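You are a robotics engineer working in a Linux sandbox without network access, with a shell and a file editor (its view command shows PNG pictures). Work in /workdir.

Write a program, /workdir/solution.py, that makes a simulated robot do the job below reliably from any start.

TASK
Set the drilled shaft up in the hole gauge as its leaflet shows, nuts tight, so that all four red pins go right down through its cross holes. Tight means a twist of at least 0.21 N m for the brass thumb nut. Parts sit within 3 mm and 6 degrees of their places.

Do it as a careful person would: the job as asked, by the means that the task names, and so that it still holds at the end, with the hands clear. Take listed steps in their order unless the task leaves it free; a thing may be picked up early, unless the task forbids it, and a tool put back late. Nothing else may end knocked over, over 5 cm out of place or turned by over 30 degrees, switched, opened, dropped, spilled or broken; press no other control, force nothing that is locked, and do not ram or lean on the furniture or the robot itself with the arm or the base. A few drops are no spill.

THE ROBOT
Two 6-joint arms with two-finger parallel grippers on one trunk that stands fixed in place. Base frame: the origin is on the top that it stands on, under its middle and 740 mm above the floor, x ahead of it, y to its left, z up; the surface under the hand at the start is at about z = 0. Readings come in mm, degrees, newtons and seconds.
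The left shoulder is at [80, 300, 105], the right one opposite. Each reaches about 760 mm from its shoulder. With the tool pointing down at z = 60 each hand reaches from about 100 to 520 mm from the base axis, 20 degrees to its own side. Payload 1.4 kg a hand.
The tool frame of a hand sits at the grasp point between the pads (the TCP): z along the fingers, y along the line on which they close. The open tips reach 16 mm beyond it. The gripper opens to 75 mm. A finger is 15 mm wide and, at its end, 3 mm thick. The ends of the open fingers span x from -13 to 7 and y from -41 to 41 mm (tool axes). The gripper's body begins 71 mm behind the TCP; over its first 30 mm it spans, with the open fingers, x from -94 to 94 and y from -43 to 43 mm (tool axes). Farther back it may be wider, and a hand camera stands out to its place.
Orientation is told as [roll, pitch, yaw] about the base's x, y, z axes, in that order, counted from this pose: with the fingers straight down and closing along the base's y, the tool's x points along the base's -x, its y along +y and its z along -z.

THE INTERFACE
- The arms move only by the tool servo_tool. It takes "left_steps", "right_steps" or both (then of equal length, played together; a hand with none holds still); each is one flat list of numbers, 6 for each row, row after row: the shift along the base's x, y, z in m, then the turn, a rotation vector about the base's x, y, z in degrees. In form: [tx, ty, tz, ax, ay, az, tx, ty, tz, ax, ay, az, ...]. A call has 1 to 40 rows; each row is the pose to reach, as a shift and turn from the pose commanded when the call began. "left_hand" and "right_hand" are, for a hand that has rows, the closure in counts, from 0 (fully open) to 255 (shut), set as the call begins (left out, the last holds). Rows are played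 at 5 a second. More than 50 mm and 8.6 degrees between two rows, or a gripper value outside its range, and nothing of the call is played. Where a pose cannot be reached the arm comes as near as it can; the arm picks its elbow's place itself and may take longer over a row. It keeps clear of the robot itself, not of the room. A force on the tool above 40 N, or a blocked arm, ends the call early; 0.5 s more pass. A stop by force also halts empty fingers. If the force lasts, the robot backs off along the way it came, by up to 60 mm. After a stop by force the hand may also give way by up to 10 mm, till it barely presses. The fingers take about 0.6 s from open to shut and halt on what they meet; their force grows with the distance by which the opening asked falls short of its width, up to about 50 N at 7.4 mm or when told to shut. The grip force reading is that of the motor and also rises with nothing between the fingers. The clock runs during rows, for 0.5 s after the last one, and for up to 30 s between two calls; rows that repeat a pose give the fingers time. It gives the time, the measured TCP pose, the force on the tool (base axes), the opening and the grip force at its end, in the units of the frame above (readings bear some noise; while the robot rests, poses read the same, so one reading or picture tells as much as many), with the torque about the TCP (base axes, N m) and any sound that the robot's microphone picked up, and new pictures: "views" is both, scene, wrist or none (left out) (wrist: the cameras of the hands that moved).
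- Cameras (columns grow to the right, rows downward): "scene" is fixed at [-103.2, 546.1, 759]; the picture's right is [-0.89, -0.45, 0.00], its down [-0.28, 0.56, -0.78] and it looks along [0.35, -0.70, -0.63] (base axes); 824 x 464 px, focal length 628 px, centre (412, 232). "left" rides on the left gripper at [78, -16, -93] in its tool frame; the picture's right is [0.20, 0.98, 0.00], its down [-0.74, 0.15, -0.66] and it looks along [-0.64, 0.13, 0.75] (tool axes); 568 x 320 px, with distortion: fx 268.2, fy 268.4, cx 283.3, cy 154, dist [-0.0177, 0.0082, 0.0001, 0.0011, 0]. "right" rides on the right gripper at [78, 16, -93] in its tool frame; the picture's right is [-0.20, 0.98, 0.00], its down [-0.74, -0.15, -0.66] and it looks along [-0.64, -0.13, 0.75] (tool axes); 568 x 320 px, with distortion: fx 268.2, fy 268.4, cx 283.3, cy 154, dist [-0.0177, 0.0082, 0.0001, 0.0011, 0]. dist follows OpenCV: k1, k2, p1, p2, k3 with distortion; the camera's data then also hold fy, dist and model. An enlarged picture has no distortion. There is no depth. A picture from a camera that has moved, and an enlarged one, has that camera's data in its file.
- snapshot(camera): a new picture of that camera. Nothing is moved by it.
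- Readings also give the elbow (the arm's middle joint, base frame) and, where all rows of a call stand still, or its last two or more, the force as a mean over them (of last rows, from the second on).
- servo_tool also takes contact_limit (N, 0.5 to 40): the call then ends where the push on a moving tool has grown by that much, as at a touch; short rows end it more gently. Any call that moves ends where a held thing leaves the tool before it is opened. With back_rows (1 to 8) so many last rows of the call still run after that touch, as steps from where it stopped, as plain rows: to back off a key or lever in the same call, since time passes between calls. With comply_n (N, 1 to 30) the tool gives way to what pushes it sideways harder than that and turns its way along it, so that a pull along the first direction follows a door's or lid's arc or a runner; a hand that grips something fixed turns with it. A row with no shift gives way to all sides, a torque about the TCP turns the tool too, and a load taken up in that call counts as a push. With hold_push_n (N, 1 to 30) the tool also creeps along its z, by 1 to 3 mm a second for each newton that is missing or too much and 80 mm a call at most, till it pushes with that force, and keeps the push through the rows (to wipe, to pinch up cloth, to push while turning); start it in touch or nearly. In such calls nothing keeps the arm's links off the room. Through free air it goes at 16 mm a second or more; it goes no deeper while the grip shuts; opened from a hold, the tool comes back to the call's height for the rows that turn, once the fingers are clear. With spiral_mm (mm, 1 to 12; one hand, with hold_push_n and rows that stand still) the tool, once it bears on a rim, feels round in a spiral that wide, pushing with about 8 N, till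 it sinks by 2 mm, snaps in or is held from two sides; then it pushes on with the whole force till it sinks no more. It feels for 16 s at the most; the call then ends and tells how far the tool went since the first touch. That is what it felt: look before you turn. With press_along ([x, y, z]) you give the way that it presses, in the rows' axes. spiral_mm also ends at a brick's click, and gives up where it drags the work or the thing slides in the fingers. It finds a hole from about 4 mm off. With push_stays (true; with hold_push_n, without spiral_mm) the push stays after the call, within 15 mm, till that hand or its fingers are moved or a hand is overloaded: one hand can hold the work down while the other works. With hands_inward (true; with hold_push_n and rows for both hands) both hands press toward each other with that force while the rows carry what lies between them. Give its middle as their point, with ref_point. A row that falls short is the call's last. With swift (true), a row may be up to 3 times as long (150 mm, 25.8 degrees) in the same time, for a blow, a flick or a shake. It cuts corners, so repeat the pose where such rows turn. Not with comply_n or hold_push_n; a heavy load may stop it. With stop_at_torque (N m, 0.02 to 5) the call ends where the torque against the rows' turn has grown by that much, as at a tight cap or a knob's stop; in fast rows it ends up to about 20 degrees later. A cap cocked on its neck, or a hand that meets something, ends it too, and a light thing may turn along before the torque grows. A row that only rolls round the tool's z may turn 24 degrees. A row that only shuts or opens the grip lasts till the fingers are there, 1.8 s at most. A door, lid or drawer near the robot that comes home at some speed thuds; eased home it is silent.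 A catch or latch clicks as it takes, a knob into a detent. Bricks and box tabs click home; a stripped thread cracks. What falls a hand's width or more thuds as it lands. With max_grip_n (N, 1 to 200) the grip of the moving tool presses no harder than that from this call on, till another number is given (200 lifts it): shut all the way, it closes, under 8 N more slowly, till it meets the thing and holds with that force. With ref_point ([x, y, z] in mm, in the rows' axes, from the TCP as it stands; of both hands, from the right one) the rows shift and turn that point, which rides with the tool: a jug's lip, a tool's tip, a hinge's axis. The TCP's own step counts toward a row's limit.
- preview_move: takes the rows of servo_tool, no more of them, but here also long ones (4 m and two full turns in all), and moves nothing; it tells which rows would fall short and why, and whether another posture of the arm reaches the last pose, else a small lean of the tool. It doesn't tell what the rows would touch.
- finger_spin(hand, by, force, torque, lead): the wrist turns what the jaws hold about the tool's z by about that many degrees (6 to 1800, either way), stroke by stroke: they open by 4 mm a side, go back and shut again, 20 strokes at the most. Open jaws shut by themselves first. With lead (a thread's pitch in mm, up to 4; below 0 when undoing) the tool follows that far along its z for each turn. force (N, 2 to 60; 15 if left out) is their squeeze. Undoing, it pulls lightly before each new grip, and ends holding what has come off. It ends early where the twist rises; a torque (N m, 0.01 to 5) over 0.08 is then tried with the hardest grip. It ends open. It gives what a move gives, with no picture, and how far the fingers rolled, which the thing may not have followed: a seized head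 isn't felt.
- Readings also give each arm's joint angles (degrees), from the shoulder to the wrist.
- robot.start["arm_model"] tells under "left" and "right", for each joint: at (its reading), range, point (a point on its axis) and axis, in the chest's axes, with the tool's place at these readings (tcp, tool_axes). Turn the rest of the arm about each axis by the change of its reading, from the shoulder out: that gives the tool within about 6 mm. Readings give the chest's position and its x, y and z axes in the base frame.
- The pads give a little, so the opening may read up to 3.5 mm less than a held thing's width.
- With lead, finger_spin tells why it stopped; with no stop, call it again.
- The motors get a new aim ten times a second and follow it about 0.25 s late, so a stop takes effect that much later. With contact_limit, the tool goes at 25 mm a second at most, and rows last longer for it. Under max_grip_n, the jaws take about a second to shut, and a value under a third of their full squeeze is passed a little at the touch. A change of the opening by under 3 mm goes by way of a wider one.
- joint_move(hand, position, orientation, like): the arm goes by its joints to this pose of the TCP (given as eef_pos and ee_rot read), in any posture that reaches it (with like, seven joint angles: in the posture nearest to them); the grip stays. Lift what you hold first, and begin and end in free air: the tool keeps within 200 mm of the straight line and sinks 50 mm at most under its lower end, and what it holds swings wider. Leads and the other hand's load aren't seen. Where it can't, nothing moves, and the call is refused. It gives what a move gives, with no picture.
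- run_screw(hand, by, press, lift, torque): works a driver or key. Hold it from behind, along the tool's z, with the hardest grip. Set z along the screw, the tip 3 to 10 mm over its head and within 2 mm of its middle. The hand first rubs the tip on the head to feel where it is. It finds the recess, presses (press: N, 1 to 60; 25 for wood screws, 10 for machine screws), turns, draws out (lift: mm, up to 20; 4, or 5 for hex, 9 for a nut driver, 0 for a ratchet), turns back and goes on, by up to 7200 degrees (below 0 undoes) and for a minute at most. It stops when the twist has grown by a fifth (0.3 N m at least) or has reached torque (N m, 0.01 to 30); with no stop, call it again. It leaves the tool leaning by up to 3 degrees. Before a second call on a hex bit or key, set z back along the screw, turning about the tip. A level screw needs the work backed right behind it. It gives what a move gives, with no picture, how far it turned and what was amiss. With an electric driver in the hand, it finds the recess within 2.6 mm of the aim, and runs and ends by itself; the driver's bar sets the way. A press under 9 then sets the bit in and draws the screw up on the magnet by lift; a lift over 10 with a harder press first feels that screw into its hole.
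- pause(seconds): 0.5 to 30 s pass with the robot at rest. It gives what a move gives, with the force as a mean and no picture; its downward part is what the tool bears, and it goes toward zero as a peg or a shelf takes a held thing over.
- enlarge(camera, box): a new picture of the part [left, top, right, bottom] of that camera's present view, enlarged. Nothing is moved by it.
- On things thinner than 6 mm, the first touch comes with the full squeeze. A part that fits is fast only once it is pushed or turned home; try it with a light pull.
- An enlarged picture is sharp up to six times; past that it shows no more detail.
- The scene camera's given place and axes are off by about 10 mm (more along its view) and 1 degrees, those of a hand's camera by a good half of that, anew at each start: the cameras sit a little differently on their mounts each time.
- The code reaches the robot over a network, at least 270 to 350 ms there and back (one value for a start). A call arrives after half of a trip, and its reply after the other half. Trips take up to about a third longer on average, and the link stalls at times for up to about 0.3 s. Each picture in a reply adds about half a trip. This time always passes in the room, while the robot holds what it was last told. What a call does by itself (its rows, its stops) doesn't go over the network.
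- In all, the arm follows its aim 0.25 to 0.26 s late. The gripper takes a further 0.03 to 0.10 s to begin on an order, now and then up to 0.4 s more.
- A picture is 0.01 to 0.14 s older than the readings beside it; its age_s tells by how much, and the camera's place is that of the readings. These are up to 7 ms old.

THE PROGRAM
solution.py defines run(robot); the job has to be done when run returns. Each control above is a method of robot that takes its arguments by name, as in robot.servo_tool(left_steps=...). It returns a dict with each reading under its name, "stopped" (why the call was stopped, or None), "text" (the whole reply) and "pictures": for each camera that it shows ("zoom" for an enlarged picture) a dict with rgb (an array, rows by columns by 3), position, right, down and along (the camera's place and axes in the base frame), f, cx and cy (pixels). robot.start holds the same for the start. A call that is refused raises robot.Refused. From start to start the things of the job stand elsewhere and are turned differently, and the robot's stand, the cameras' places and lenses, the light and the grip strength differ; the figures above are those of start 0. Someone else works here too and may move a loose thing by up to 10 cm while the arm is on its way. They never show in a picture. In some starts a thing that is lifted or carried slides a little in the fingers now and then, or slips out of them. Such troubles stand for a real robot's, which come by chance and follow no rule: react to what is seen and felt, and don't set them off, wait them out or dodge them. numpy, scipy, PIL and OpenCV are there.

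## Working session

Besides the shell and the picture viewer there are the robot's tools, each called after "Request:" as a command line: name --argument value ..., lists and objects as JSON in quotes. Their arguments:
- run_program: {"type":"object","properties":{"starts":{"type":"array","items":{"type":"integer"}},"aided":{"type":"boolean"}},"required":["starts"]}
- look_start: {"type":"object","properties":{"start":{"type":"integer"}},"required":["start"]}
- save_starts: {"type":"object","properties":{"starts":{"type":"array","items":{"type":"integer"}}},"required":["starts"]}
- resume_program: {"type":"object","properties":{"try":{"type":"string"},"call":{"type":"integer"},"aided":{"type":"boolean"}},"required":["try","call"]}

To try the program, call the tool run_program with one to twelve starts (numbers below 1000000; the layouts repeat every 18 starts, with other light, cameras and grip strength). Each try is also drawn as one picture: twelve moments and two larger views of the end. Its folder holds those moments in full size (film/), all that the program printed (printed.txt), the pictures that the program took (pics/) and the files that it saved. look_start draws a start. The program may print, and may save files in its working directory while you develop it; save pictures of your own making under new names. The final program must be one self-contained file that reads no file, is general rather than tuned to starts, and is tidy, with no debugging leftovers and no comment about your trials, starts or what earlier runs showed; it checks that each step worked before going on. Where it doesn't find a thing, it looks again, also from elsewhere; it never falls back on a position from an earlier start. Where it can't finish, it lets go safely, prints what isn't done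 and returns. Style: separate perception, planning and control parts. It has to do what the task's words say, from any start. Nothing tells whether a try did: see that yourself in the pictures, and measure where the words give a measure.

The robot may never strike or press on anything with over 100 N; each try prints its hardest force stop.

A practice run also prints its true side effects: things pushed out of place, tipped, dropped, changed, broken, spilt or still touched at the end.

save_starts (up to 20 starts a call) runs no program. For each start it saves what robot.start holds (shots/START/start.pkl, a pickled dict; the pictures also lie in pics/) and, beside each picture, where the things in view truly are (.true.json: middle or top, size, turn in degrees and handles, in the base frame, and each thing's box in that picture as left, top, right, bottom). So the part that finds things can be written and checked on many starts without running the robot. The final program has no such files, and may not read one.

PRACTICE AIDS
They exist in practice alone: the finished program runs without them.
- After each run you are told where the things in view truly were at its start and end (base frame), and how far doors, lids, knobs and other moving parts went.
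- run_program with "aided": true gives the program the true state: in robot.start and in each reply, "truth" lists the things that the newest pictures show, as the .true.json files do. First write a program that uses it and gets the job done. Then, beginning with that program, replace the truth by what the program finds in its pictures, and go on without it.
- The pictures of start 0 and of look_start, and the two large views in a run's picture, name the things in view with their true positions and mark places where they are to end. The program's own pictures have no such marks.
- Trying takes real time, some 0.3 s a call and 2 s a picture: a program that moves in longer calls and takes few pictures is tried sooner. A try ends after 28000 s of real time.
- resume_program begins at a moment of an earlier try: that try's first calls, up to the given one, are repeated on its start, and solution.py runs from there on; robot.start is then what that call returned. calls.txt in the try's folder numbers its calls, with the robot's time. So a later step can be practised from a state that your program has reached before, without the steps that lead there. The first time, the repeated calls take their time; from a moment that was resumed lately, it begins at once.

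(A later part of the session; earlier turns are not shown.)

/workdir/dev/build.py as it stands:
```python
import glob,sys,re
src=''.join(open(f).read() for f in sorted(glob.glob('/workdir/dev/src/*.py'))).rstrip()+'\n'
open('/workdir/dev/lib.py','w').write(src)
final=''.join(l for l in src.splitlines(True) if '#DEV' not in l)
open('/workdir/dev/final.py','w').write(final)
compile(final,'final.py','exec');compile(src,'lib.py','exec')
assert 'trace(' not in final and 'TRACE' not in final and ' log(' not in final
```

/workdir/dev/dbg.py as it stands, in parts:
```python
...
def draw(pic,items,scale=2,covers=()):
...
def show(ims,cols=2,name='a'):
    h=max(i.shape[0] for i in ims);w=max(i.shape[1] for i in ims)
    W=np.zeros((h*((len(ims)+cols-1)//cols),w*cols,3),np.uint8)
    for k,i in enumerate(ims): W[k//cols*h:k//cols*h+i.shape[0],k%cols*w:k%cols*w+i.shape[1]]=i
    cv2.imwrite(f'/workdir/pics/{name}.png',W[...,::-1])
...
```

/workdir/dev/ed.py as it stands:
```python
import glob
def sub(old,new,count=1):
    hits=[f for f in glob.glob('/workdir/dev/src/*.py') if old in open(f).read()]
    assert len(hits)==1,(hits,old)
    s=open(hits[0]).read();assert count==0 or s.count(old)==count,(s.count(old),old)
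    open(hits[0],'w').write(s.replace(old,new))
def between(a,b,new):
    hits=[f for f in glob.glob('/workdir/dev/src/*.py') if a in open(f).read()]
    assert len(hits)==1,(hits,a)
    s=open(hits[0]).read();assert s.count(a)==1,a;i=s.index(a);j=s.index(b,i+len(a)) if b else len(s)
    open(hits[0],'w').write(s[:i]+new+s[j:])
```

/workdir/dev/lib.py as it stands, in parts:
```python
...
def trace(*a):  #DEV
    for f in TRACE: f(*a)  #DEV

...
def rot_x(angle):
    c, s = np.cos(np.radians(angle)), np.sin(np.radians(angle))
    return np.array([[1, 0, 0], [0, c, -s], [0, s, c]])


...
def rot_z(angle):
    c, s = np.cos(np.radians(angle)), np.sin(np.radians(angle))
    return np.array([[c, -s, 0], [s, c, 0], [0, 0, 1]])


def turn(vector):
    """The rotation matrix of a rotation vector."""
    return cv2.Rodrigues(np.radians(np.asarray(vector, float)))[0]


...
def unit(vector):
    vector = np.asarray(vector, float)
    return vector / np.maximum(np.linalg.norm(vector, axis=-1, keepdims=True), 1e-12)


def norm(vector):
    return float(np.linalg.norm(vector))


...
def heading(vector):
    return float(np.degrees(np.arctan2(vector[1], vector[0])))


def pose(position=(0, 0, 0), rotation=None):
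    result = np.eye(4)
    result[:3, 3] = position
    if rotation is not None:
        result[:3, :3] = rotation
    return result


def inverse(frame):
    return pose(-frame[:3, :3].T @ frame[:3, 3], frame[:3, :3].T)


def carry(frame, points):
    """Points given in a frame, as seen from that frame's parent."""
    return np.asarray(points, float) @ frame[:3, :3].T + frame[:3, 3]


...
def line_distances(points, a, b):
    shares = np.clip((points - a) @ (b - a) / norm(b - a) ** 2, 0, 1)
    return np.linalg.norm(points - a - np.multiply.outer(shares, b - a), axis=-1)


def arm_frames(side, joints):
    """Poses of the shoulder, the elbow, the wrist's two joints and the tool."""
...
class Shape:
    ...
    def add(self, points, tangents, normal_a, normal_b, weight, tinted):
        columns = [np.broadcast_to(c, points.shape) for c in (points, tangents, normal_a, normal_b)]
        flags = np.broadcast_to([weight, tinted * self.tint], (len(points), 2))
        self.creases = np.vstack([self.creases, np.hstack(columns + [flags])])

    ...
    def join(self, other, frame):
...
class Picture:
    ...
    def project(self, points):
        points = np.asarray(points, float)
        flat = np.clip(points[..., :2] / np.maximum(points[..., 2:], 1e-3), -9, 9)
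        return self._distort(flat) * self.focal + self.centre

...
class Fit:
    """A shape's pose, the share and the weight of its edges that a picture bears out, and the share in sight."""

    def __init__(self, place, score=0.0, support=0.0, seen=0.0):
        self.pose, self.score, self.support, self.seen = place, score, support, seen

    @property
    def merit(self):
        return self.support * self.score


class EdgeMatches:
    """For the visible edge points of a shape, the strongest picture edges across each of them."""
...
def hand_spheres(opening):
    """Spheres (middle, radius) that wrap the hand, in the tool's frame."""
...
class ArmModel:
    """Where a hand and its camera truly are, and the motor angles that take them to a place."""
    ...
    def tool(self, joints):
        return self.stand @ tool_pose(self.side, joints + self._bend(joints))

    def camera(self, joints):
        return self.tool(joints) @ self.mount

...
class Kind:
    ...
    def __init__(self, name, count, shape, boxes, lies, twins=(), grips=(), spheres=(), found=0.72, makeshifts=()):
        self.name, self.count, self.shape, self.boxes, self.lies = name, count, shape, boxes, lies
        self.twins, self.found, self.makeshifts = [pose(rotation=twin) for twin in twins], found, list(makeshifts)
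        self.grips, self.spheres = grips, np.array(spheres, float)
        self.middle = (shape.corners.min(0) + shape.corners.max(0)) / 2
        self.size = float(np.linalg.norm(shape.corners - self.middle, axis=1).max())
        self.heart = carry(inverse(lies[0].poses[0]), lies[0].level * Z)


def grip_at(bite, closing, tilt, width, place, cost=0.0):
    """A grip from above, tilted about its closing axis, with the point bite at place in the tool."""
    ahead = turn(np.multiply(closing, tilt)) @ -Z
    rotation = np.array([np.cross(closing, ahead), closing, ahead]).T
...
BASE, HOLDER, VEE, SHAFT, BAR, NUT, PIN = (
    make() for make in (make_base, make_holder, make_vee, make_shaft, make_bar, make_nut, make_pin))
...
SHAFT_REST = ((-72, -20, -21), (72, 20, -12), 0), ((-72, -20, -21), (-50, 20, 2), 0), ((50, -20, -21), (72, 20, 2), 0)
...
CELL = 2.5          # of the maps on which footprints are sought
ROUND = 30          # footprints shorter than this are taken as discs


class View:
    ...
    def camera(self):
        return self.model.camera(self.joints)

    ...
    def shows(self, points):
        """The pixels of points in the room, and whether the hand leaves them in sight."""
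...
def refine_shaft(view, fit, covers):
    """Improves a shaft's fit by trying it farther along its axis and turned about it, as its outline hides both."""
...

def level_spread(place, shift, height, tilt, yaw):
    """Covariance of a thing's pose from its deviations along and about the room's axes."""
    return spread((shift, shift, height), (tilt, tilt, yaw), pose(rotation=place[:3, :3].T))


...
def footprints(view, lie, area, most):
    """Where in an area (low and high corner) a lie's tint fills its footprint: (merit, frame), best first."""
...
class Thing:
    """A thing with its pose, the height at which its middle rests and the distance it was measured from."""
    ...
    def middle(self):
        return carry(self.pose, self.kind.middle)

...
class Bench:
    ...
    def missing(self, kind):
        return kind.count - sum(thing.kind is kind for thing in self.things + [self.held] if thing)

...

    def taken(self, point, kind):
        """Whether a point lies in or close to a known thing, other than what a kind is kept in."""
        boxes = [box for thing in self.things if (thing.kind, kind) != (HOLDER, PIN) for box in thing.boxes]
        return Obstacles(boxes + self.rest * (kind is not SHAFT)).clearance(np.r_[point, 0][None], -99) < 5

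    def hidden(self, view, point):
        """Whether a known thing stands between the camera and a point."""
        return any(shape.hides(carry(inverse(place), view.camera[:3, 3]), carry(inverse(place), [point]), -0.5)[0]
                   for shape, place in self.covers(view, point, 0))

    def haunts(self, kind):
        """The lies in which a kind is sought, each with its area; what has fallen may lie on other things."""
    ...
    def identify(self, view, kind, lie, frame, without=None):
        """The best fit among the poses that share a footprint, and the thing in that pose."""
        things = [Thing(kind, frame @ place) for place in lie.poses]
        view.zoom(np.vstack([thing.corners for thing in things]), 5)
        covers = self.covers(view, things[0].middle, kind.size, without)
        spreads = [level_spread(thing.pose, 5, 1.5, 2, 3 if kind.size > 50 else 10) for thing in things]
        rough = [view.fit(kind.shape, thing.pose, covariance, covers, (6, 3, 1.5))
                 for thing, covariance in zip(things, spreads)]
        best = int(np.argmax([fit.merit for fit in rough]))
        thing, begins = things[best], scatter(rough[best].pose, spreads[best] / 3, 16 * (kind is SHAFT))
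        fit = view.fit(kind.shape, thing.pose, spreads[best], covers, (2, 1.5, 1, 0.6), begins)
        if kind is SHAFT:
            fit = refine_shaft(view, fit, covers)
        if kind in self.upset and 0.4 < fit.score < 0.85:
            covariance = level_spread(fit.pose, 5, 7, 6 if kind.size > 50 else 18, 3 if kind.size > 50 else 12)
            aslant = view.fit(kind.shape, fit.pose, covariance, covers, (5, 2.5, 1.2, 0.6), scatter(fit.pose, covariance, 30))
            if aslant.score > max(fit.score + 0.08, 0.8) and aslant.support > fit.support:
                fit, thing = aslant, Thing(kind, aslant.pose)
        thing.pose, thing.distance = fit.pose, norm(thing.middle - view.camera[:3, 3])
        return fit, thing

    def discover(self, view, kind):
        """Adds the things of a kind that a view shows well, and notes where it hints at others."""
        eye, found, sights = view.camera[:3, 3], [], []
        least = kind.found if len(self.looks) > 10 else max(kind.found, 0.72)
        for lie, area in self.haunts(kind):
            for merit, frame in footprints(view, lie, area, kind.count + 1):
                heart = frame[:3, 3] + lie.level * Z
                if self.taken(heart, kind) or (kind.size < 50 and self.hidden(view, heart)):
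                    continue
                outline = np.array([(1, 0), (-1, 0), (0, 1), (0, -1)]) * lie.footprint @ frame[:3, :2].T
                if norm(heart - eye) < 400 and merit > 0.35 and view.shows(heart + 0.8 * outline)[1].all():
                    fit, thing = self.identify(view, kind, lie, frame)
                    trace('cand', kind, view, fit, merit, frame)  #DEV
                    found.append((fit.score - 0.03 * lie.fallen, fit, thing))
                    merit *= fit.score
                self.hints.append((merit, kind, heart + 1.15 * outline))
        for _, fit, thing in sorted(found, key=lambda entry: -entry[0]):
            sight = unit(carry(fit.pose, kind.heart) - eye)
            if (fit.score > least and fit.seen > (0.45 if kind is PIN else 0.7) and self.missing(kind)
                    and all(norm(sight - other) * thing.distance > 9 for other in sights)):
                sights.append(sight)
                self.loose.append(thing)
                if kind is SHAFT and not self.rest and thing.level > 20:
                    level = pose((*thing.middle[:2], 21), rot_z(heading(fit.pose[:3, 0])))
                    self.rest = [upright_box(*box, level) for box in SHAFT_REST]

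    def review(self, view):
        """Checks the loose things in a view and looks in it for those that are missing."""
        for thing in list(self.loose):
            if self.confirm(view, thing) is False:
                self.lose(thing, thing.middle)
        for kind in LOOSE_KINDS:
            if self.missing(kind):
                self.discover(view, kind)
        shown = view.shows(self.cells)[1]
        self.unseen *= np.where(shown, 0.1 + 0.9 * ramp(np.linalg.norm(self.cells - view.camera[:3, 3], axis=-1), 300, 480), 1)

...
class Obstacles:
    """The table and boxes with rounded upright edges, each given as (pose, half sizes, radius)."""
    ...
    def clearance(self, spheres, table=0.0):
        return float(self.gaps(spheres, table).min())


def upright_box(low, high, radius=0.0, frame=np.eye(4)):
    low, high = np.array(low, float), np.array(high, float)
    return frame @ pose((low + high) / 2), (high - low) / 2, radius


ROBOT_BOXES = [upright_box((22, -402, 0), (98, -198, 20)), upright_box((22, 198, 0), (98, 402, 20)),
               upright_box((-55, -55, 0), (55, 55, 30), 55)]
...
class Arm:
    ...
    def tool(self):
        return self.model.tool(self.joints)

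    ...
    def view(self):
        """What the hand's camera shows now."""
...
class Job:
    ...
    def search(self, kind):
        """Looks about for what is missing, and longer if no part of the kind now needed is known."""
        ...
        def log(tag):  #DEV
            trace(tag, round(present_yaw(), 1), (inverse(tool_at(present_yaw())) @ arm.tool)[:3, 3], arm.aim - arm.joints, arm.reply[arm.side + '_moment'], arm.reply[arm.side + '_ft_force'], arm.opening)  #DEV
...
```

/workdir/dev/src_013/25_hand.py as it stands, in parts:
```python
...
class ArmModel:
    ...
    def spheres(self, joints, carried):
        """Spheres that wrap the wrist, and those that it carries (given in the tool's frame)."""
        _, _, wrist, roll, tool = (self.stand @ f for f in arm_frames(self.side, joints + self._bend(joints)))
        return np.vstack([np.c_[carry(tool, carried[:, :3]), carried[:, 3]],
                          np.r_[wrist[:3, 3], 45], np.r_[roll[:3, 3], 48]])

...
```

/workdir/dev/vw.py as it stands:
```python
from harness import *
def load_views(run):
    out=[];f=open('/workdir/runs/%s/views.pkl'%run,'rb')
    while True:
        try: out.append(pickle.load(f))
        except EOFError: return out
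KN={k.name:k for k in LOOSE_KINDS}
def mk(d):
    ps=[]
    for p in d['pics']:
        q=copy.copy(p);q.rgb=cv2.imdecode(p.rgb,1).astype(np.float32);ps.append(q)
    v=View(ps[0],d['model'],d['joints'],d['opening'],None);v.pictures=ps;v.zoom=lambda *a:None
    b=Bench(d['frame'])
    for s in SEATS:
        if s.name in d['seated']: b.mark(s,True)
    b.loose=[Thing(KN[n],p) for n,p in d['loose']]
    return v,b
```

```bash
cd /workdir/dev; cat f.sh; grep -E "MOVE|TROUBLE" ../runs/027_start47/log.txt | cut -c1-150 | head -20; W=170 ./f.sh 027_start47 425 560 "gauge|load" | head -70
```

```text
#!/bin/bash
# usage: f.sh run_start from to [exclude]
grep -v -E "gauge|cand|twist|search|${4:-XXXX}" /workdir/runs/$1/log.txt | grep -v -E "confirm.*[0-9] $" | awk -v a=$2 -v b=$3 '$1>=a && $1<=b' | sed 's/, /,/g' | cut -c1-${W:-150}
 244 MOVE call 68 real 147 vee block 2 right c20 from [ 196. -324.   -0.] tilt 1>0 open 66>66 w46 short 0
 273 TROUBLE the right arm was stopped in row 38 (right hand): the held thing left the tool; the commanded pose is now the measured one
 301 MOVE call 88 real 179 vee block 1 right c161 from [302.  12.  29.] tilt 1>0 open 66>66 w46 relay [ 288. -480.   10.]
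 360 MOVE call 110 real 217 vee block 1 right c80 from [ 287. -479.   11.] tilt -45>45 open 66>66 w46 short 0
 555 TROUBLE the vee block 1 does not go into its seat
 583 MOVE call 193 real 393 vee block 1 right c137 from [151. -36.  10.] tilt -45>45 open 58>66 w46 relay [ 325. -388.    0.]
 610 TROUBLE the right arm was stopped in row 8 (right hand): the held thing left the tool; the commanded pose is now the measured one
 620 MOVE call 208 real 422 vee block 1 right c210 from [156. -53.  10.] tilt 15>15 open 66>66 w46 relay [150.  52.  10.]
 654 TROUBLE the right arm was stopped in row 17 (right hand): the held thing left the tool; the commanded pose is now the measured one
 663 MOVE call 222 real 448 vee block 1 right c148 from [149. -27.  21.] tilt 1>0 open 40>40 w20 relay [ 318. -401.   23.]
 674 MOVE call 225 real 457 vee block 1 right c108 from [170.  -8.  23.] tilt -45>45 open 40>40 w20 relay [ 275. -488.    0.]
 729 MOVE call 243 real 569 vee block 2 right c11 from [ 160. -168.   -1.] tilt 1>0 open 66>66 w46 short 0
 761 TROUBLE the right arm was stopped in row 12 (right hand): the held thing left the tool; the commanded pose is now the measured one
 773 MOVE call 258 real 595 vee block 1 right c191 from [116. -99.  11.] tilt 0>0 open 66>66 w46 relay [ 365. -313.   10.]
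 822 MOVE call 274 real 623 vee block 1 right c108 from [ 365. -313.   11.] tilt -45>45 open 66>66 w46 relay [ 350. -313.    0.]
 866 MOVE call 289 real 645 vee block 2 right c15 from [ 350. -316.    0.] tilt 1>0 open 66>66 w46 short 0
 917 MOVE call 308 real 672 vee block 1 right c18 from [ 276. -501.    3.] tilt 15>15 open 66>66 w46 short 0
 978 MOVE call 333 real 706 shaft left c43 from [451.  97.  22.] tilt 1>10 open 30>30 w10 short 0
1053 MOVE call 362 real 748 bar right c12 from [ 434. -141.   -0.] tilt 0>0 open 48>48 w28 short 0
1130 MOVE call 392 real 800 thumb nut 1 right c12 from [ 242. -218.   -0.] tilt 1>0 open 50>50 w30 short 0
 434   sight vee block 1 [[-0.0,0.2,7.1],[0.2,0.2,6.7]] cmd [0.4,0.2,-2.9] F [-4.3,-2.8,8.1] w 45.7
 444   sight vee block 1 [[-0.1,0.2,6.3],[0.2,0.2,5.8]] cmd [-0.3,0.0,-3.1] F [-4.7,-1.6,7.1] w 45.7
 448   sight vee block 1 [[-0.6,-1.6,11.4],[-0.5,-1.6,11.5]] cmd [0.0,0.1,15.4] F [2.2,-0.6,-3.0] w 45.7
 452   sight vee block 1 [[-1.3,-0.9,11.2],[-1.2,-0.9,11.1]] cmd [-0.9,-0.8,13.5] F [0.1,1.1,-1.3] w 45.7
 456   sight vee block 1 [[-0.7,0.7,11.9],[-0.6,0.7,12.0]] cmd [-0.3,0.6,14.2] F [0.0,0.9,-1.1] w 45.7
 460   sight vee block 1 [[-0.4,-1.0,10.8],[-0.5,-1.0,10.9]] cmd [-0.0,-0.5,13.3] F [-0.4,-0.2,-1.9] w 45.7
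 464   sight vee block 1 [[-0.4,0.4,8.2],[-0.4,0.4,8.0]] cmd [0.7,0.6,3.5] F [-3.4,-0.3,2.6] w 45.7
 474   sight vee block 1 [[0.1,0.3,6.8],[0.0,0.3,6.4]] cmd [0.4,0.1,0.7] F [-3.4,-2.8,5.6] w 45.7
 484   sight vee block 1 [[-0.1,0.3,2.4],[-0.0,0.3,2.1]] cmd [-0.2,-0.1,-1.3] F [-2.8,-2.5,1.8] w 45.7
 488   sight vee block 1 [[-0.2,-0.0,12.8],[-0.3,-0.0,12.8]] cmd [-0.4,-0.2,15.3] F [-1.7,0.8,-3.2] w 45.7
 491   sight vee block 1 [[-0.6,-0.7,11.7],[-0.7,-0.7,11.7]] cmd [-0.1,-0.4,13.9] F [-0.3,1.0,-2.0] w 45.7
 495   sight vee block 1 [[-0.4,0.3,8.0],[-0.5,0.3,8.1]] cmd [0.4,0.2,4.3] F [-3.3,-2.9,1.6] w 45.7
 505   sight vee block 1 [[-0.0,0.3,1.3],[0.0,0.3,1.1]] cmd [-0.0,-0.1,0.4] F [0.3,-2.7,0.5] w 45.7
 508   sight vee block 1 [[0.0,0.3,1.4],[0.1,0.3,1.1]] cmd [-0.1,-0.0,-3.5] F [-2.3,-1.6,5.0] w 45.7
 517   sight vee block 1 [[-0.1,0.2,1.8],[-0.1,0.2,1.5]] cmd [0.4,-0.2,-3.5] F [-3.3,-1.3,5.1] w 45.7
 521   sight vee block 1 [[-0.5,0.3,12.1],[-0.4,0.3,12.1]] cmd [-0.4,0.6,15.4] F [-1.1,-0.3,-2.8] w 45.7
 525   sight vee block 1 [[-0.7,0.0,10.7],[-0.7,0.0,10.7]] cmd [-0.4,-0.1,13.2] F [1.0,-0.8,-1.7] w 45.7
 529   sight vee block 1 [[-0.5,-0.1,8.3],[-0.7,-0.1,8.1]] cmd [0.9,0.2,3.2] F [-1.3,-2.6,0.8] w 45.7
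 539   sight vee block 1 [[-0.2,0.0,1.0],[-0.3,0.0,0.8]] cmd [-0.3,-0.1,0.5] F [0.8,-2.1,1.0] w 45.7
 542   sight vee block 1 [[0.1,0.3,1.2],[0.0,0.3,1.0]] cmd [0.0,0.0,-3.3] F [-1.5,-2.9,5.7] w 45.7
 551   sight vee block 1 [[-0.0,0.3,1.4],[-0.1,0.3,1.3]] cmd [0.1,0.1,-3.4] F [-4.0,-2.0,3.2] w 45.7
 555   sight vee block 1 [[-0.7,0.3,13.5],[-0.7,0.3,13.4]] cmd [-0.7,-0.0,15.6] F [-0.1,-0.1,-1.8] w 45.7
 555 TROUBLE the vee block 1 does not go into its seat
```

```bash
cd /workdir/dev; ls ../runs/027_start52/*.pkl; grep -E "search|route|TROUBLE|short" ../runs/027_start52/log.txt | awk '$1>=880 && $1<=1100' | cut -c1-200 | head -24; cat > t_a.py <<'E'
from vw import *
P=pickle.load(open('/workdir/runs/027_start52/plays.pkl','rb'))
for p in P:
    if 1060<p[0]<1530: print(round(p[0]),p[1:5],p[5].round(),p[6].round())
E
python3 t_a.py | head -20
```

```text
../runs/027_start52/plays.pkl
../runs/027_start52/state_100.pkl
../runs/027_start52/state_118.pkl
../runs/027_start52/state_200.pkl
../runs/027_start52/state_219.pkl
../runs/027_start52/state_308.pkl
../runs/027_start52/state_80.pkl
../runs/027_start52/views.pkl
 892 search right [203.0, -245.1, 23.0] {'vee block': 1} #274
 902 search right [100.5, -797.6, 23.0] {'vee block': 1} #279
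 915 short row 4 (row 4: the arm would meet the robot's body; short by 29.0 mm and 0.0 degrees) [113.5, -9.8, 121.3, 85.7, 78.7, 43.2]
 915 TROUBLE view the right arm fell short of a pose
 915 search right [33.0, -270.1, 10.0] {'vee block': 1} None
 915 MOVE call 308 real 597 vee block 2 right c10 from [ 256. -490.   -0.] tilt 0>0 open 66>66 w46 short 0
1003 search right [23.0, -767.6, 10.0] {'vee block': 1} #306
1010 search right [-2.0, -507.6, 10.0] {'vee block': 1} #315
1016 search right [108.0, -677.6, 15.0] {'vee block': 1} #324
1024 search right [8.0, -715.1, 10.0] {'vee block': 1} #329
1028 search right [68.0, -655.1, 10.0] {'vee block': 1} #335
1036 search right [68.0, -655.1, 10.0] {'vee block': 1} #340
1042 search right [260.5, -832.6, 15.0] {'vee block': 1} #345
1046 search right [215.5, -767.6, 23.0] {'vee block': 1} #354
1053 search right [23.0, -682.6, 10.0] {'vee block': 1} #364
1060 search right [28.0, -642.6, 23.0] {'vee block': 1} #373
1071 search right [148.0, -320.1, 10.0] {'vee block': 1} #374
1077 search right [90.5, -622.6, 23.0] {'vee block': 1} #375
1086 search right [5.5, 12.4, 23.0] {'vee block': 1} #379
1093    route -inf 18
1093 TROUBLE view the left arm finds no free way
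1093 search left [0.5, 62.4, 10.0] {'vee block': 1} None
1060 ('right', 13, 'follow', 'dropping') [-87.  18.  88.  76. 105. 100.] [-87.  18.  85.  78. 104. 100.]
1071 ('right', 21, 'follow', 'dropping') [ -4. -14. 120.  77. 104. 101.] [ -4. -13. 118.  78. 103. 101.]
1077 ('right', 23, 'follow', 'dropping') [-99.  13.  96.  73.  75. 107.] [-98.  13.  94.  75.  76. 107.]
1086 ('right', 36, 'follow', 'dropping') [ 56.  16. 104.  81.  39.  54.] [ 55.  16. 102.  83.  40.  54.]
1093 ('right', 21, 'follow', 'dropping') [-35.  -5. 100.  70.  90.   0.] [-34.  -4.  99.  71.  91.   1.]
1105 ('left', 30, 'follow', 'dropping') [74. 31. 78. 80. 63. 33.] [74. 30. 77. 81. 62. 33.]
1115 ('left', 30, 'follow', 'dropping') [-35.  -5. 100.  70.  90.   0.] [-35.  -4. 100.  71.  90.  -0.]
1124 ('right', 40, 'follow', 'dropping') [114. -27. 121.  76. 107. -68.] [114. -28. 121.  76. 107. -68.]
1128 ('right', 8, 'follow', 'dropping') [126. -33. 126.  79. 109. -90.] [125. -34. 126.  79. 108. -90.]
1141 ('right', 40, 'follow', 'dropping') [153. -10. 126.  85.  75.  48.] [153. -11. 125.  86.  75.  47.]
1143 ('right', 5, 'follow', 'dropping') [156.  -0. 133.  74.  77.  52.] [156.  -1. 132.  76.  77.  52.]
1157 ('right', 40, 'follow', 'dropping') [-22. -15. 121.  81.  76.  65.] [-22. -14. 119.  83.  76.  65.]
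1159 ('right', 4, 'follow', 'dropping') [-22. -15. 128.  74.  76.  65.] [-22. -14. 125.  75.  76.  65.]
1169 ('right', 40, 'follow', 'dropping') [ 74.  -9. 110.  69.  70. -64.] [ 73.  -9. 110.  70.  71. -64.]
1171 ('right', 8, 'follow', 'dropping') [ 83.  -8. 112.  65.  69. -76.] [ 82.  -9. 111.  66.  70. -75.]
1184 ('right', 36, 'follow', 'dropping') [-35.  -5. 100.  70.  90.   0.] [-34.  -5.  99.  71.  90.  -0.]
1193 ('left', 40, 'follow', 'dropping') [157. -18. 109.  85. 145. -17.] [157. -17. 108.  85. 144. -17.]
1196 ('left', 11, 'follow', 'dropping') [153.  -8. 134.  55. 131. -30.] [154.  -7. 133.  56. 132. -29.]
1208 ('left', 40, 'follow', 'dropping') [-15.  -5.  80.  86.  95.  -2.] [-15.  -5.  81.  86.  95.  -3.]
1211 ('left', 11, 'follow', 'dropping') [-35.  -5. 100.  70.  90.   0.] [-35.  -4. 100.  71.  90.  -1.]
```

```bash
cd /workdir/dev; grep -E "search|TROUBLE|short" ../runs/027_start52/log.txt | awk '$1>=1093' | cut -c1-120 | awk '/search/{printf "%s:%s%s%s%s ", $1,substr($3,1,1),$4,$5,($NF=="None"?"X":""); next} /short r/{print; next}' | fold -w 200 | head -50; python3 t_a.py | tail -22
```

```text
1093:l[0.5,62.4,X 1105:l[15.5,-35.1, 1124:r[50.5,-177.6, 1128:r[30.5,-102.6, 1143:r[35.5,-322.6, 1159:r[225.5,-290.1, 1171:r[5.5,12.4, 1196:l[0.5,62.4, 1214:r[63.0,-502.6, 1222:r[65.5,-537.6, 1247:r[2
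30.0,-553.1, 1256:r[230.0,-53.1, 1262:r[390.0,-313.1, 1275:l[110.0,66.9, 1286:l[370.0,86.9, 1302:r[390.0,-673.1, 1306:r[70.0,-693.1, 1312:r[70.0,-353.1, 1321:r[5.5,-255.1, 1331:r[316.6,-177.7, 1342:r[
-9.5,-347.6, 1351:r[195.5,-167.6, 1358:r[8.0,-312.6, 1382:l[18.0,69.9, 1385:l[-7.0,17.4, 1385:l[8.0,-200.1,X 1385:l[170.5,-717.6,X 1385:l[330.0,-793.1,X 1385:l[10.5,-142.6,X 1385:l[290.0,-793.1,X 1385
:l[370.0,-793.1,X 1385:l[330.0,-753.1,X 1385:l[290.0,-753.1,X 1385:l[330.0,-833.1,X 1385:l[370.0,-753.1,X 1385:l[410.0,-473.1,X 1385:l[370.0,-833.1,X 1385:l[140.5,-270.1,X 1419:l[18.0,69.9, 1419:l[245
.5,-832.6,X 1419:l[261.6,-182.7,X 1419:l[65.5,-147.6,X 1419:l[409.8,-346.0,X 1419:l[290.0,-833.1,X 1419:l[58.0,-640.1,X 1419:l[195.5,-217.6,X 1419:l[250.0,-793.1,X 1453:l[-7.0,17.4, 1453:l[410.0,-433.
1,X 1453:l[390.0,-513.1,X 1453:l[38.0,-272.6,X 1453:l[450.0,-473.1,X 1453:l[370.0,-473.1,X 1453:l[410.0,-793.1,X 1453:l[430.0,-513.1,X 1453:l[230.0,-53.1,X 1453:l[190.0,-73.1,X 1453:l[190.0,-33.1,X 14
53:l[270.0,-33.1,X 1453:l[230.0,-13.1,X 1453:l[150.0,-73.1,X 1453:l[150.0,-33.1,X 1453:l[190.0,6.9,X 1453:l[270.0,6.9,X 1453:l[150.0,6.9,X 1453:l[310.0,6.9,X 1453:l[110.0,-93.1,X 1453:l[230.0,26.9,X 1
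453:l[110.0,-53.1,X 1453:l[110.0,-13.1,X 1453:l[190.0,46.9,X 1453:l[270.0,46.9,X 1453:l[110.0,26.9,X 1453:l[350.0,26.9,X 1453:l[150.0,46.9,X 1453:l[310.0,46.9,X 1453:l[70.0,-93.1,X 1453:l[230.0,66.9,X
 1453:l[70.0,-53.1,X 1453:l[70.0,-13.1,X 1453:l[70.0,26.9,X 1453:l[110.0,66.9,X 1453:l[350.0,66.9,X 1453:l[190.0,86.9,X 1453:l[270.0,86.9,X 1453:l[150.0,86.9,X 1453:l[310.0,86.9,X 1489:l[70.0,66.9, 14
95 short row 13 (row 13: the arm would meet the robot's body; short by 13.0 mm and 8.0 degrees) [122.3, -10.5, 111.7, 
1495:l[390.0,86.9,X 1498 short row 6 (row 6: the arm would meet the robot's body; short by 18.0 mm and 4.0 degrees) [118.1, -12.4, 102.0, 84
1498:l[350.0,106.9,X 1499 short row 1 (row 1: the arm would meet the robot's body; short by 10.0 mm and 4.0 degrees) [118.1, -12.4, 102.0, 84
1499:l[230.0,106.9,X 1502 short row 1 (row 1: the arm would meet the robot's body; short by 14.0 mm and 4.0 degrees) [118.1, -12.3, 101.9, 84
1502:l[290.0,126.9,X 1504 short row 1 (row 1: the arm would meet the robot's body; short by 18.0 mm and 4.0 degrees) [118.2, -12.3, 101.9, 84
1504:l[390.0,126.9,X 1505 short row 1 (row 1: the arm would meet the robot's body; short by 10.0 mm and 4.0 degrees) [118.2, -12.4, 101.9, 84
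1505:l[190.0,126.9,X 1515:l[330.0,146.9, 1528 short row 29 (row 29: the arm would meet the robot's body; short by 12.0 mm and 6.0 degrees) [103.1, -10.1, 117.8, 
1528:r[30.0,-93.1,X 1532:r[230.0,-553.1, 1537:r[270.0,-173.1, 1546:r[110.0,-693.1, 1552:r[370.0,-333.1, 1312 ('right', 10, 'follow', 'dropping') [-42. -15. 122.  82. 101. -80.] [-42. -15. 121.  82. 102. -80.]
1321 ('right', 27, 'follow', 'dropping') [ 97. -26. 123.  82.  67.  46.] [ 96. -25. 121.  83.  68.  45.]
1331 ('right', 27, 'follow', 'dropping') [  6.  -9. 105.  75.  70. 102.] [  6.  -8. 103.  77.  69. 101.]
1342 ('right', 36, 'follow', 'dropping') [157. -18. 121.  80.  68.  61.] [157. -18. 120.  83.  69.  61.]
1351 ('right', 32, 'follow', 'dropping') [ 13. -27. 121.  82.  68.  89.] [ 13. -26. 120.  83.  69.  88.]
1358 ('right', 26, 'follow', 'dropping') [-128.  -18.  131.   75.  101.   71.] [-127.  -18.  130.   77.  101.   73.]
1369 ('right', 32, 'follow', 'dropping') [-35.  -5. 100.  70.  90.   0.] [-35.  -5.  99.  71.  91.   1.]
1378 ('left', 40, 'follow', 'dropping') [137. -17. 105.  86. 134. -48.] [137. -15. 105.  86. 133. -47.]
1382 ('left', 13, 'follow', 'dropping') [146.  -8. 116.  80. 121. -67.] [146.  -8. 115.  81. 122. -66.]
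1385 ('left', 6, 'follow', 'dropping') [150.  16. 119.  64. 139. -50.] [150.  16. 118.  65. 138. -50.]
1419 ('left', 13, 'follow', 'dropping') [153.  13. 122.  69. 136.  18.] [153.  14. 122.  69. 136.  18.]
1453 ('left', 13, 'follow', 'dropping') [150.  16. 119.  64. 139. -50.] [151.  16. 118.  65. 138. -49.]
1489 ('left', 18, 'follow', 'dropping') [139.   1. 127.  71. 109. -35.] [140.   2. 126.  71. 109. -34.]
1495 ('left', 33, 'follow', 'dropping') [122. -11. 112.  81. 109. -17.] [122. -11. 112.  81. 109. -17.]
1498 ('left', 21, 'follow', 'dropping') [118. -12. 102.  84. 117. -13.] [118. -12. 102.  84. 117. -13.]
1499 ('left', 14, 'follow', 'dropping') [118. -12. 102.  84. 117. -13.] [118. -12. 102.  84. 117. -13.]
1502 ('left', 14, 'follow', 'dropping') [118. -12. 102.  84. 117. -13.] [118. -12. 102.  84. 117. -13.]
1504 ('left', 13, 'follow', 'dropping') [118. -12. 102.  84. 117. -13.] [118. -12. 102.  84. 117. -13.]
1505 ('left', 13, 'follow', 'dropping') [118. -12. 102.  84. 117. -13.] [118. -12. 102.  84. 117. -13.]
1515 ('left', 37, 'follow', 'dropping') [ 44.  14.  88.  62. 108.  75.] [ 45.  16.  86.  64. 109.  76.]
1521 ('left', 22, 'follow', 'dropping') [-35.  -5. 100.  70.  90.   0.] [-34.  -5.  99.  71.  91.   2.]
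1528 ('right', 40, 'follow', 'dropping') [103. -10. 118.  77. 114. -30.] [103. -10. 118.  77. 114. -30.]
```

```bash
cd /workdir/dev; cat > t_a.py <<'E'
from vw import *
import re
for f in sorted(glob.glob('/workdir/runs/0[12]*/log.txt')):
    L=open(f).read().split('\n')
    for i,l in enumerate(L):
        if ' short row' in l and 'body' in l:
            q=np.array(eval(l[l.rindex('['):]));side=re.search(r'the (left|right) arm fell',' '.join(L[i+1:i+3]));side=side and side.group(1)
            if not side: continue
            m=ArmModel(side);sh,el,wr,ro,tool=arm_frames(side,q);H=hand_spheres(75)
            S=np.vstack([np.c_[carry(tool,H[:,:3]),H[:,3]],np.r_[wr[:3,3],45],np.r_[ro[:3,3],48]])
            g=[(line_distances(S[:,:3],a,b)-S[:,3]).min()-r for a,b,r in m.bounds+[(sh[:3,3],el[:3,3],47)]]
            print(f.split('/')[-2],side,q,np.round(g),'wrist',wr[:3,3].round(),'tcp',tool[:3,3].round(),re.search(r'short by [^)]*',l).group(0))
E
python3 t_a.py; cat t_self6.py | head -50; ls -la self*.pkl
```

```text
027_start44 left [106.6  39.2  60.2  85.6 119.8 -60.2] [265.  69. 317.  71.  19.  35. 149.] wrist [ -65. -120.  329.] tcp [  57. -116.  132.] short by 11.0 mm and 1.0 degrees
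027_start44 left [106.7  39.2  60.   85.3 119.9 -60.1] [266.  69. 319.  70.  21.  36. 149.] wrist [ -66. -120.  330.] tcp [  56. -117.  133.] short by 7.0 mm and 2.0 degrees
027_start52 right [113.5  -9.8 121.3  85.7  78.7  43.2] [ 55. 307.  60. 303.  56.  42.  33.] wrist [-30. -94. 331.] tcp [ -47. -209.  120.] short by 29.0 mm and 0.0 degrees
027_start52 left [122.3 -10.5 111.7  81.  109.  -16.9] [ 85. 273. 117. 278.  41.  15.  41.] wrist [-60. 111. 376.] tcp [ 23. 118. 151.] short by 13.0 mm and 8.0 degrees
027_start52 left [118.1 -12.4 102.   84.2 117.1 -12.7] [134. 294. 146. 257.  74.  26.  53.] wrist [-38. 117. 425.] tcp [ 46.  94. 204.] short by 18.0 mm and 4.0 degrees
027_start52 left [118.1 -12.4 102.   84.2 117.1 -12.7] [134. 294. 146. 257.  74.  26.  53.] wrist [-38. 117. 425.] tcp [ 46.  94. 204.] short by 10.0 mm and 4.0 degrees
027_start52 left [118.1 -12.3 101.9  84.2 117.2 -12.6] [135. 294. 147. 257.  73.  26.  53.] wrist [-38. 116. 425.] tcp [ 45.  93. 204.] short by 14.0 mm and 4.0 degrees
027_start52 left [118.2 -12.3 101.9  84.2 117.3 -12.5] [135. 294. 147. 257.  73.  26.  53.] wrist [-38. 116. 425.] tcp [ 45.  93. 204.] short by 18.0 mm and 4.0 degrees
027_start52 left [118.2 -12.4 101.9  84.1 117.2 -12.6] [135. 294. 146. 257.  73.  26.  53.] wrist [-38. 117. 425.] tcp [ 45.  93. 204.] short by 10.0 mm and 4.0 degrees
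027_start52 right [103.1 -10.1 117.8  76.5 113.5 -30. ] [ 70. 237. 109. 251.  32.  42.  59.] wrist [  9. -81. 348.] tcp [ 105. -113.  133.] short by 12.0 mm and 6.0 degrees
from dbg import *
import re,collections
D=pickle.load(open('/workdir/runs/016_start4/self4.pkl','rb'))
print(D[1][2][:300]);print(collections.Counter(re.sub(r'[\d.]+','',t)[:110] for s,q,t in D).most_common(6))
def sph(side,q,op=75):
    sh,el,wr,ro,tool=arm_frames(side,q);h=hand_spheres(op)
    s=np.vstack([np.c_[carry(tool,h[:,:3]),h[:,3]],np.r_[wr[:3,3],45],np.r_[ro[:3,3],48]]);f=np.array([1,SIDE[side],1.])
    return s*np.r_[f,1],sh[:3,3]*f,el[:3,3]*f,tool[:3,3]*f
out=[]
for side,Q,t in D:
    m=re.search(r'row (\d+): the arm would ([^;]*);',t)
    if 'refused' in t: continue
    k=int(m.group(1))-1 if m else len(Q)
    if 'reach' in t and not m and 'short' in t: continue
    if k<7: continue
    out.append((sph(side,Q[k-1]),sph(side,Q[k]) if m else None,m.group(2) if m else '',Q[k-1]))
print(collections.Counter(o[2] for o in out));pickle.dump(out,open('self6.pkl','wb'))
import matplotlib
-rw-r--r-- 1 agent agent  880106 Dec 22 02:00 self.pkl
-rw-r--r-- 1 agent agent 4661092 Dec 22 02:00 self3.pkl
-rw-r--r-- 1 agent agent 5059517 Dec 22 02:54 self6.pkl
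```

```bash
cd /workdir/dev; python3 - <<'E'
from ed import *
sub('''def level_spread(place''','''def tumbles(kind, frame, heart, eye):
    """Poses of a thing that rests aslant against others, where eye sees a footprint's frame and its heart."""
    if kind.size < 50:
        spins = range(0, 180, 30) if kind is VEE else [0]
        angles = itertools.product(range(0, 360, 30), range(15, 180, 30), spins)
        rotations, hearts = [rot_z(yaw) @ rot_x(tilt) @ rot_z(spin) for yaw, tilt, spin in angles], [heart]
    else:
        across = unit(np.cross(heart - eye, frame[:3, 0]))
        angles = itertools.product(range(-30, 31, 10), range(-60, 61, 30) if kind is BAR else [0])
        rotations = [turn(slant * across) @ frame[:3, :3] @ rot_x(roll) for slant, roll in angles]
        hearts = [eye + (heart - eye) * (level - eye[2]) / (heart[2] - eye[2]) for level in range(15, 80, 15)]
    return [pose(point, rotation) @ pose(-kind.heart) for point in hearts for rotation in rotations]


def level_spread(place''')
between('''        if kind in self.upset and 0.4 < fit.score < 0.85:''','''        thing.pose, thing.distance = fit.pose, norm(thing.middle - view''','')
sub('''    def discover(self, view, kind):''','''    def identify_aslant(self, view, kind, lie, frame, without=None):
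        """As identify, for a thing that may lean in any way."""
        eye, heart = view.camera[:3, 3], frame[:3, 3] + lie.level * Z
        covers = self.covers(view, heart, kind.size, without)
        fits = [Fit(place) for place in tumbles(kind, frame, heart, eye)]
        for keep, reaches in ((24, (7, 4)), (5, (4, 2.5, 1.5)), (1, (2, 1.2, 0.6))):
            spreads = [level_spread(fit.pose, 6, 12, 15, 15) for fit in fits]
            fits = [view.fit(kind.shape, fit.pose, covariance, covers, reaches) for fit, covariance in zip(fits, spreads)]
            fits = sorted((fit for fit in fits if carry(fit.pose, kind.shape.corners)[:, 2].min() > -6),
                          key=lambda fit: -fit.merit)[:keep] or [Fit(frame)]
        fit = refine_shaft(view, fits[0], covers) if kind is SHAFT else fits[0]
        thing = Thing(kind, fit.pose)
        thing.distance = norm(thing.middle - eye)
        return fit, thing

    def discover(self, view, kind):''')
E
python3 build.py; cat > t_a.py <<'E'
from vw import *
import time
V=load_views('027_start52');ims=[]
seen=set()
for d in V:
    if d['tag']=='cand' and d['n']>150 and norm(d['guess'][:2,3]-(307,-185))<8 and len(d['pics'])==3:
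        key=tuple(d['joints'].round())
        if key in seen: continue
        seen.add(key)
        v,b=mk(d);t=time.time()
        fit,th=b.identify_aslant(v,VEE,VEE.lies[0]._replace(level=33),d['guess'])
        print(d['n'],'%.2f %.2f'%(fit.score,fit.seen),th.middle.round(1),fit.pose[2,:3],'dist %.0f t %.1f'%(th.distance,time.time()-t))
        p=min(v.pictures[1:],key=lambda p:norm(p.project(carry(inverse(v.camera),th.middle))-p.size/2))
        ims.append(draw(p,[(VEE.shape,inverse(v.camera)@fit.pose)],1))
show(ims[:6],3)
E
python3 t_a.py
```

```text
155 0.90 0.97 [ 308.  -184.7   33.5] [ 0.84 -0.02  0.54] dist 236 t 4.8
163 0.85 0.90 [ 307.  -183.4   34.3] [ 0.82 -0.    0.57] dist 258 t 4.3
177 0.85 1.00 [ 307.8 -184.3   34.1] [ 0.83 -0.    0.56] dist 182 t 4.3
185 0.92 0.96 [ 307.4 -184.7   34.1] [ 0.82 -0.    0.57] dist 186 t 4.5
193 0.95 0.97 [ 306.8 -183.9   34.7] [ 0.83 -0.01  0.55] dist 249 t 4.5
270 0.96 1.00 [ 307.1 -186.3   33.8] [ 0.83 -0.02  0.55] dist 329 t 4.1
457 0.88 0.83 [ 317.8 -179.7   32.2] [ 0. -0.  1.] dist 274 t 4.7
489 0.91 1.00 [ 317.8 -178.8   33.2] [ 0. -0.  1.] dist 271 t 4.8
531 0.56 0.98 [ 310.  -181.3   45.1] [-0.02  0.99 -0.13] dist 233 t 4.6
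```

```bash
cd /workdir/dev; grep -E "cand vee.*#(45[5-9]|46[0-2]|48[7-9]|49[0-2]|53[0-3])$" ../runs/027_start52/log.txt | cut -c1-120; cat >> t_a.py <<'E'
show(ims[:3]+ims[6:],3)
E
python3 t_a.py >/dev/null
```

```text
1262     cand vee block s0.50 v0.59 [294.5, -172.5, 22.6] 0.47 #456
1262     cand vee block s0.27 v0.93 [315.7, -185.4, 18.3] 0.49 #457
1262     cand vee block s0.27 v0.93 [322.1, -173.7, 27.8] 0.49 #458
1262     cand vee block s0.39 v0.98 [304.4, -180.3, 40.9] 0.51 #459
1262     cand vee block s0.26 v0.93 [314.2, -185.7, 48.6] 0.49 #460
1331     cand vee block s0.53 v0.74 [319.0, -168.2, 22.7] 0.48 #488
1331     cand vee block s0.42 v1.00 [319.0, -187.8, 18.2] 0.47 #489
1331     cand vee block s0.37 v0.81 [315.8, -169.0, 27.6] 0.47 #490
1331     cand vee block s0.47 v0.94 [296.4, -178.7, 40.9] 0.47 #491
1331     cand vee block s0.34 v0.99 [317.4, -184.4, 47.7] 0.47 #492
1537     cand vee block s0.28 v0.85 [321.7, -168.1, 28.2] 0.42 #530
1537     cand vee block s0.29 v1.00 [299.9, -180.3, 41.0] 0.42 #531
1537     cand vee block s0.30 v0.99 [317.4, -180.8, 48.3] 0.41 #532
```

View /workdir/pics/a.png

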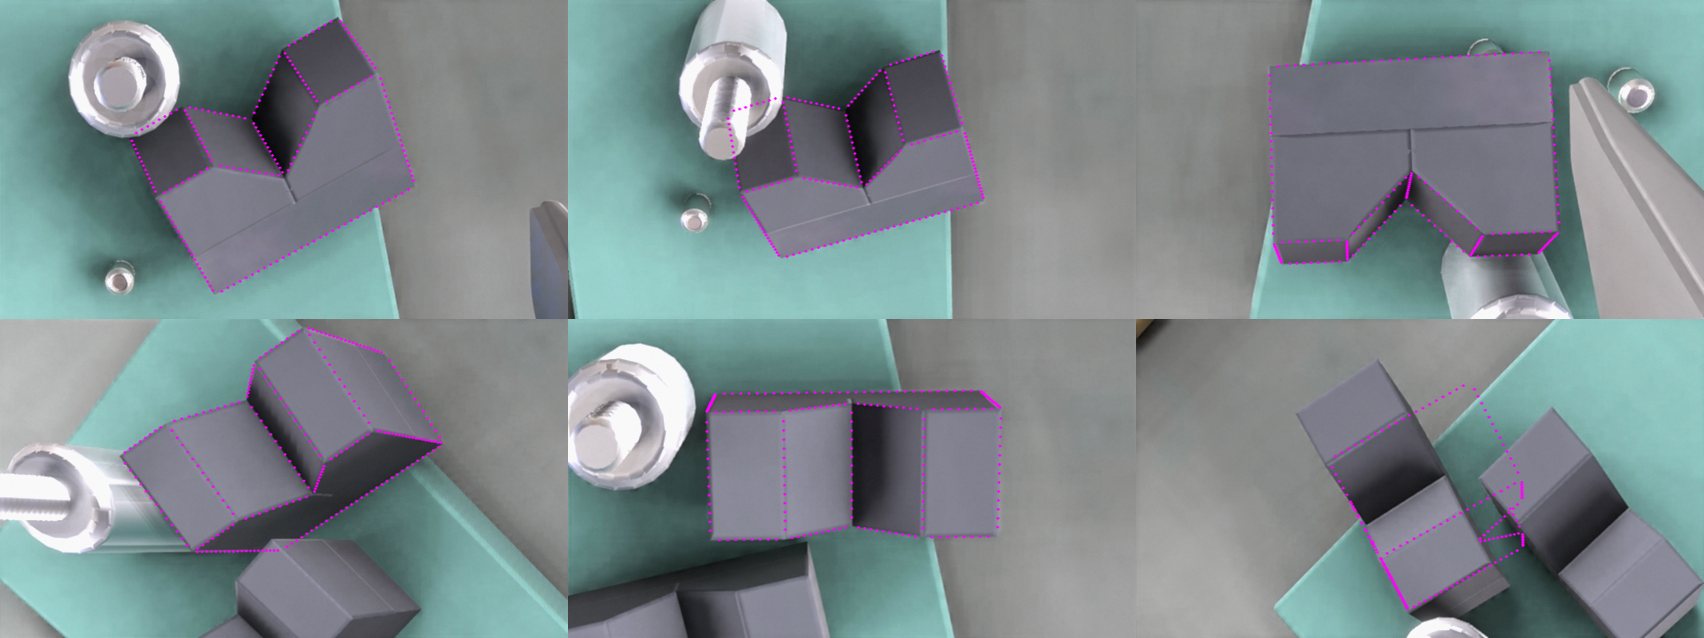

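```bash
cd /workdir/dev; python3 - <<'E'
from ed import *
between('''    def identify_aslant(self''','''    def review(self, view):''','''    def identify_aslant(self, view, kind, lie, frame, without=None):
        """As identify, for a thing that may lean in any way on the table or on known things."""
        eye, heart = view.camera[:3, 3], frame[:3, 3] + lie.level * Z
        covers, supports = self.covers(view, heart, kind.size, without), self.solids(kind, without)
        fits = [Fit(place) for place in tumbles(kind, frame, heart, eye)]
        for keep, reaches, slack in ((24, (7, 4), 20), (5, (4, 2.5, 1.5), 12), (1, (2, 1.2, 0.6), 7)):
            fits = [view.fit(kind.shape, fit.pose, level_spread(fit.pose, 6, 12, 15, 15), covers, reaches) for fit in fits]
            fits = [fit for fit in fits if abs(supports.clearance(kind.spheres_at(fit.pose))) < slack]
            fits = sorted(fits, key=lambda fit: -fit.merit)[:keep] or [Fit(frame)]
        fit = refine_shaft(view, fits[0], covers) if kind is SHAFT else fits[0]
        trace('cand', kind, view, fit, -2, frame)  #DEV
        thing = Thing(kind, fit.pose)
        thing.distance = norm(thing.middle - eye)
        return fit, thing

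    def leads(self, view, kind):
        """Where a view hints at a thing of a kind: (merit, lie, frame, outline of the footprint), best first."""
        leads = []
        for lie, area in self.haunts(kind):
            for merit, frame in footprints(view, lie, area, kind.count + 1):
                heart = frame[:3, 3] + lie.level * Z
                if not self.taken(heart, kind) and (kind.size > 50 or not self.hidden(view, heart)):
                    outline = np.array([(1, 0), (-1, 0), (0, 1), (0, -1)]) * lie.footprint @ frame[:3, :2].T
                    leads.append((merit, lie, frame, heart + outline))
        return sorted(leads, key=lambda lead: -lead[0])

    def discover(self, view, kind):
        """Adds the things of a kind that a view shows well, and notes where it hints at others."""
        def apart(point, others):
            return all(norm(unit(point - eye) - unit(other - eye)) * norm(point - eye) > 9 for other in others)

        eye, found, clear = view.camera[:3, 3], [], []
        for merit, lie, frame, outline in self.leads(view, kind):
            heart = outline.mean(0)
            if norm(heart - eye) < 400 and merit > 0.35 and view.shows(heart + 0.8 * (outline - heart))[1].all():
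                fit, thing = self.identify(view, kind, lie, frame)
                trace('cand', kind, view, fit, merit, frame)  #DEV
                found.append((fit.score - 0.03 * lie.fallen, fit, thing))
                clear.append((lie, frame, heart))
                merit *= max(fit.score, 0.6 * (kind in self.upset))
            self.hints.append((merit, kind, heart + 1.15 * (outline - heart)))
        settled, tried = [thing.heart for rank, _, thing in found if rank > 0.82], []
        for lie, frame, heart in clear if kind in self.upset else ():
            if len(tried) < 2 and apart(heart, settled + tried):
                tried.append(heart)
                fit, thing = self.identify_aslant(view, kind, lie, frame)
                found += [(fit.score - 0.08, fit, thing)] * (fit.score > ASLANT)
        least, hearts = kind.found if len(self.looks) > 10 else max(kind.found, 0.72), []
        for _, fit, thing in sorted(found, key=lambda entry: -entry[0]):
            if (fit.score > least and fit.seen > (0.45 if kind is PIN else 0.7) and self.missing(kind)
                    and apart(thing.heart, hearts)):
                hearts.append(thing.heart)
                self.loose.append(thing)
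                if kind is SHAFT and not self.rest and thing.level > 20 and kind not in self.upset:
                    level = pose((*thing.middle[:2], 21), rot_z(heading(fit.pose[:3, 0])))
                    self.rest = [upright_box(*box, level) for box in SHAFT_REST]

''')
between('''    def taken(self, point, kind):''','''    def hidden(self''','''    def solids(self, kind, without=None):
        """The robot's feet and the known things, but for what a kind is kept in."""
        things = [thing for thing in self.things if thing is not without and (thing.kind, kind) != (HOLDER, PIN)]
        return Obstacles(ROBOT_BOXES + [box for thing in things for box in thing.boxes] + self.rest * (kind is not SHAFT))

    def taken(self, point, kind):
        """Whether a point lies in or close to something else than a thing of a kind that is sought."""
        return self.solids(kind).clearance(np.r_[point, 0][None], -99) < 5

''')
sub('''    @property
    def corners(self):''','''    @property
    def heart(self):
        return carry(self.pose, self.kind.heart)

    @property
    def corners(self):''')
sub('''lies[0].level * Z)

''','''lies[0].level * Z)

    def spheres_at(self, place):
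        return np.c_[carry(place, self.spheres[:, :3]), self.spheres[:, 3]]

''')
sub('''ROUND = 30          # footprints shorter than this are taken as discs
''','''ROUND = 30          # footprints shorter than this are taken as discs
ASLANT = 0.8        # the share of its edges that a picture must bear out for a thing in any attitude
''')
E
grep -n "upset" src/*.py
```

```text
src/40_bench.py:204:        self.strayed, self.upset = set(), set()     # kinds that have been lost, and that may have toppled
src/40_bench.py:273:        if thing.kind not in self.upset:
src/40_bench.py:341:        if kind not in self.upset or kind is HOLDER:
src/40_bench.py:406:                merit *= max(fit.score, 0.6 * (kind in self.upset))
src/40_bench.py:409:        for lie, frame, heart in clear if kind in self.upset else ():
src/40_bench.py:420:                if kind is SHAFT and not self.rest and thing.level > 20 and kind not in self.upset:
src/40_bench.py:438:            self.upset.add(thing.kind)
src/40_bench.py:447:        self.upset.add(kind)
src/70_job.py:134:                bench.upset.update(LOOSE_KINDS)
```

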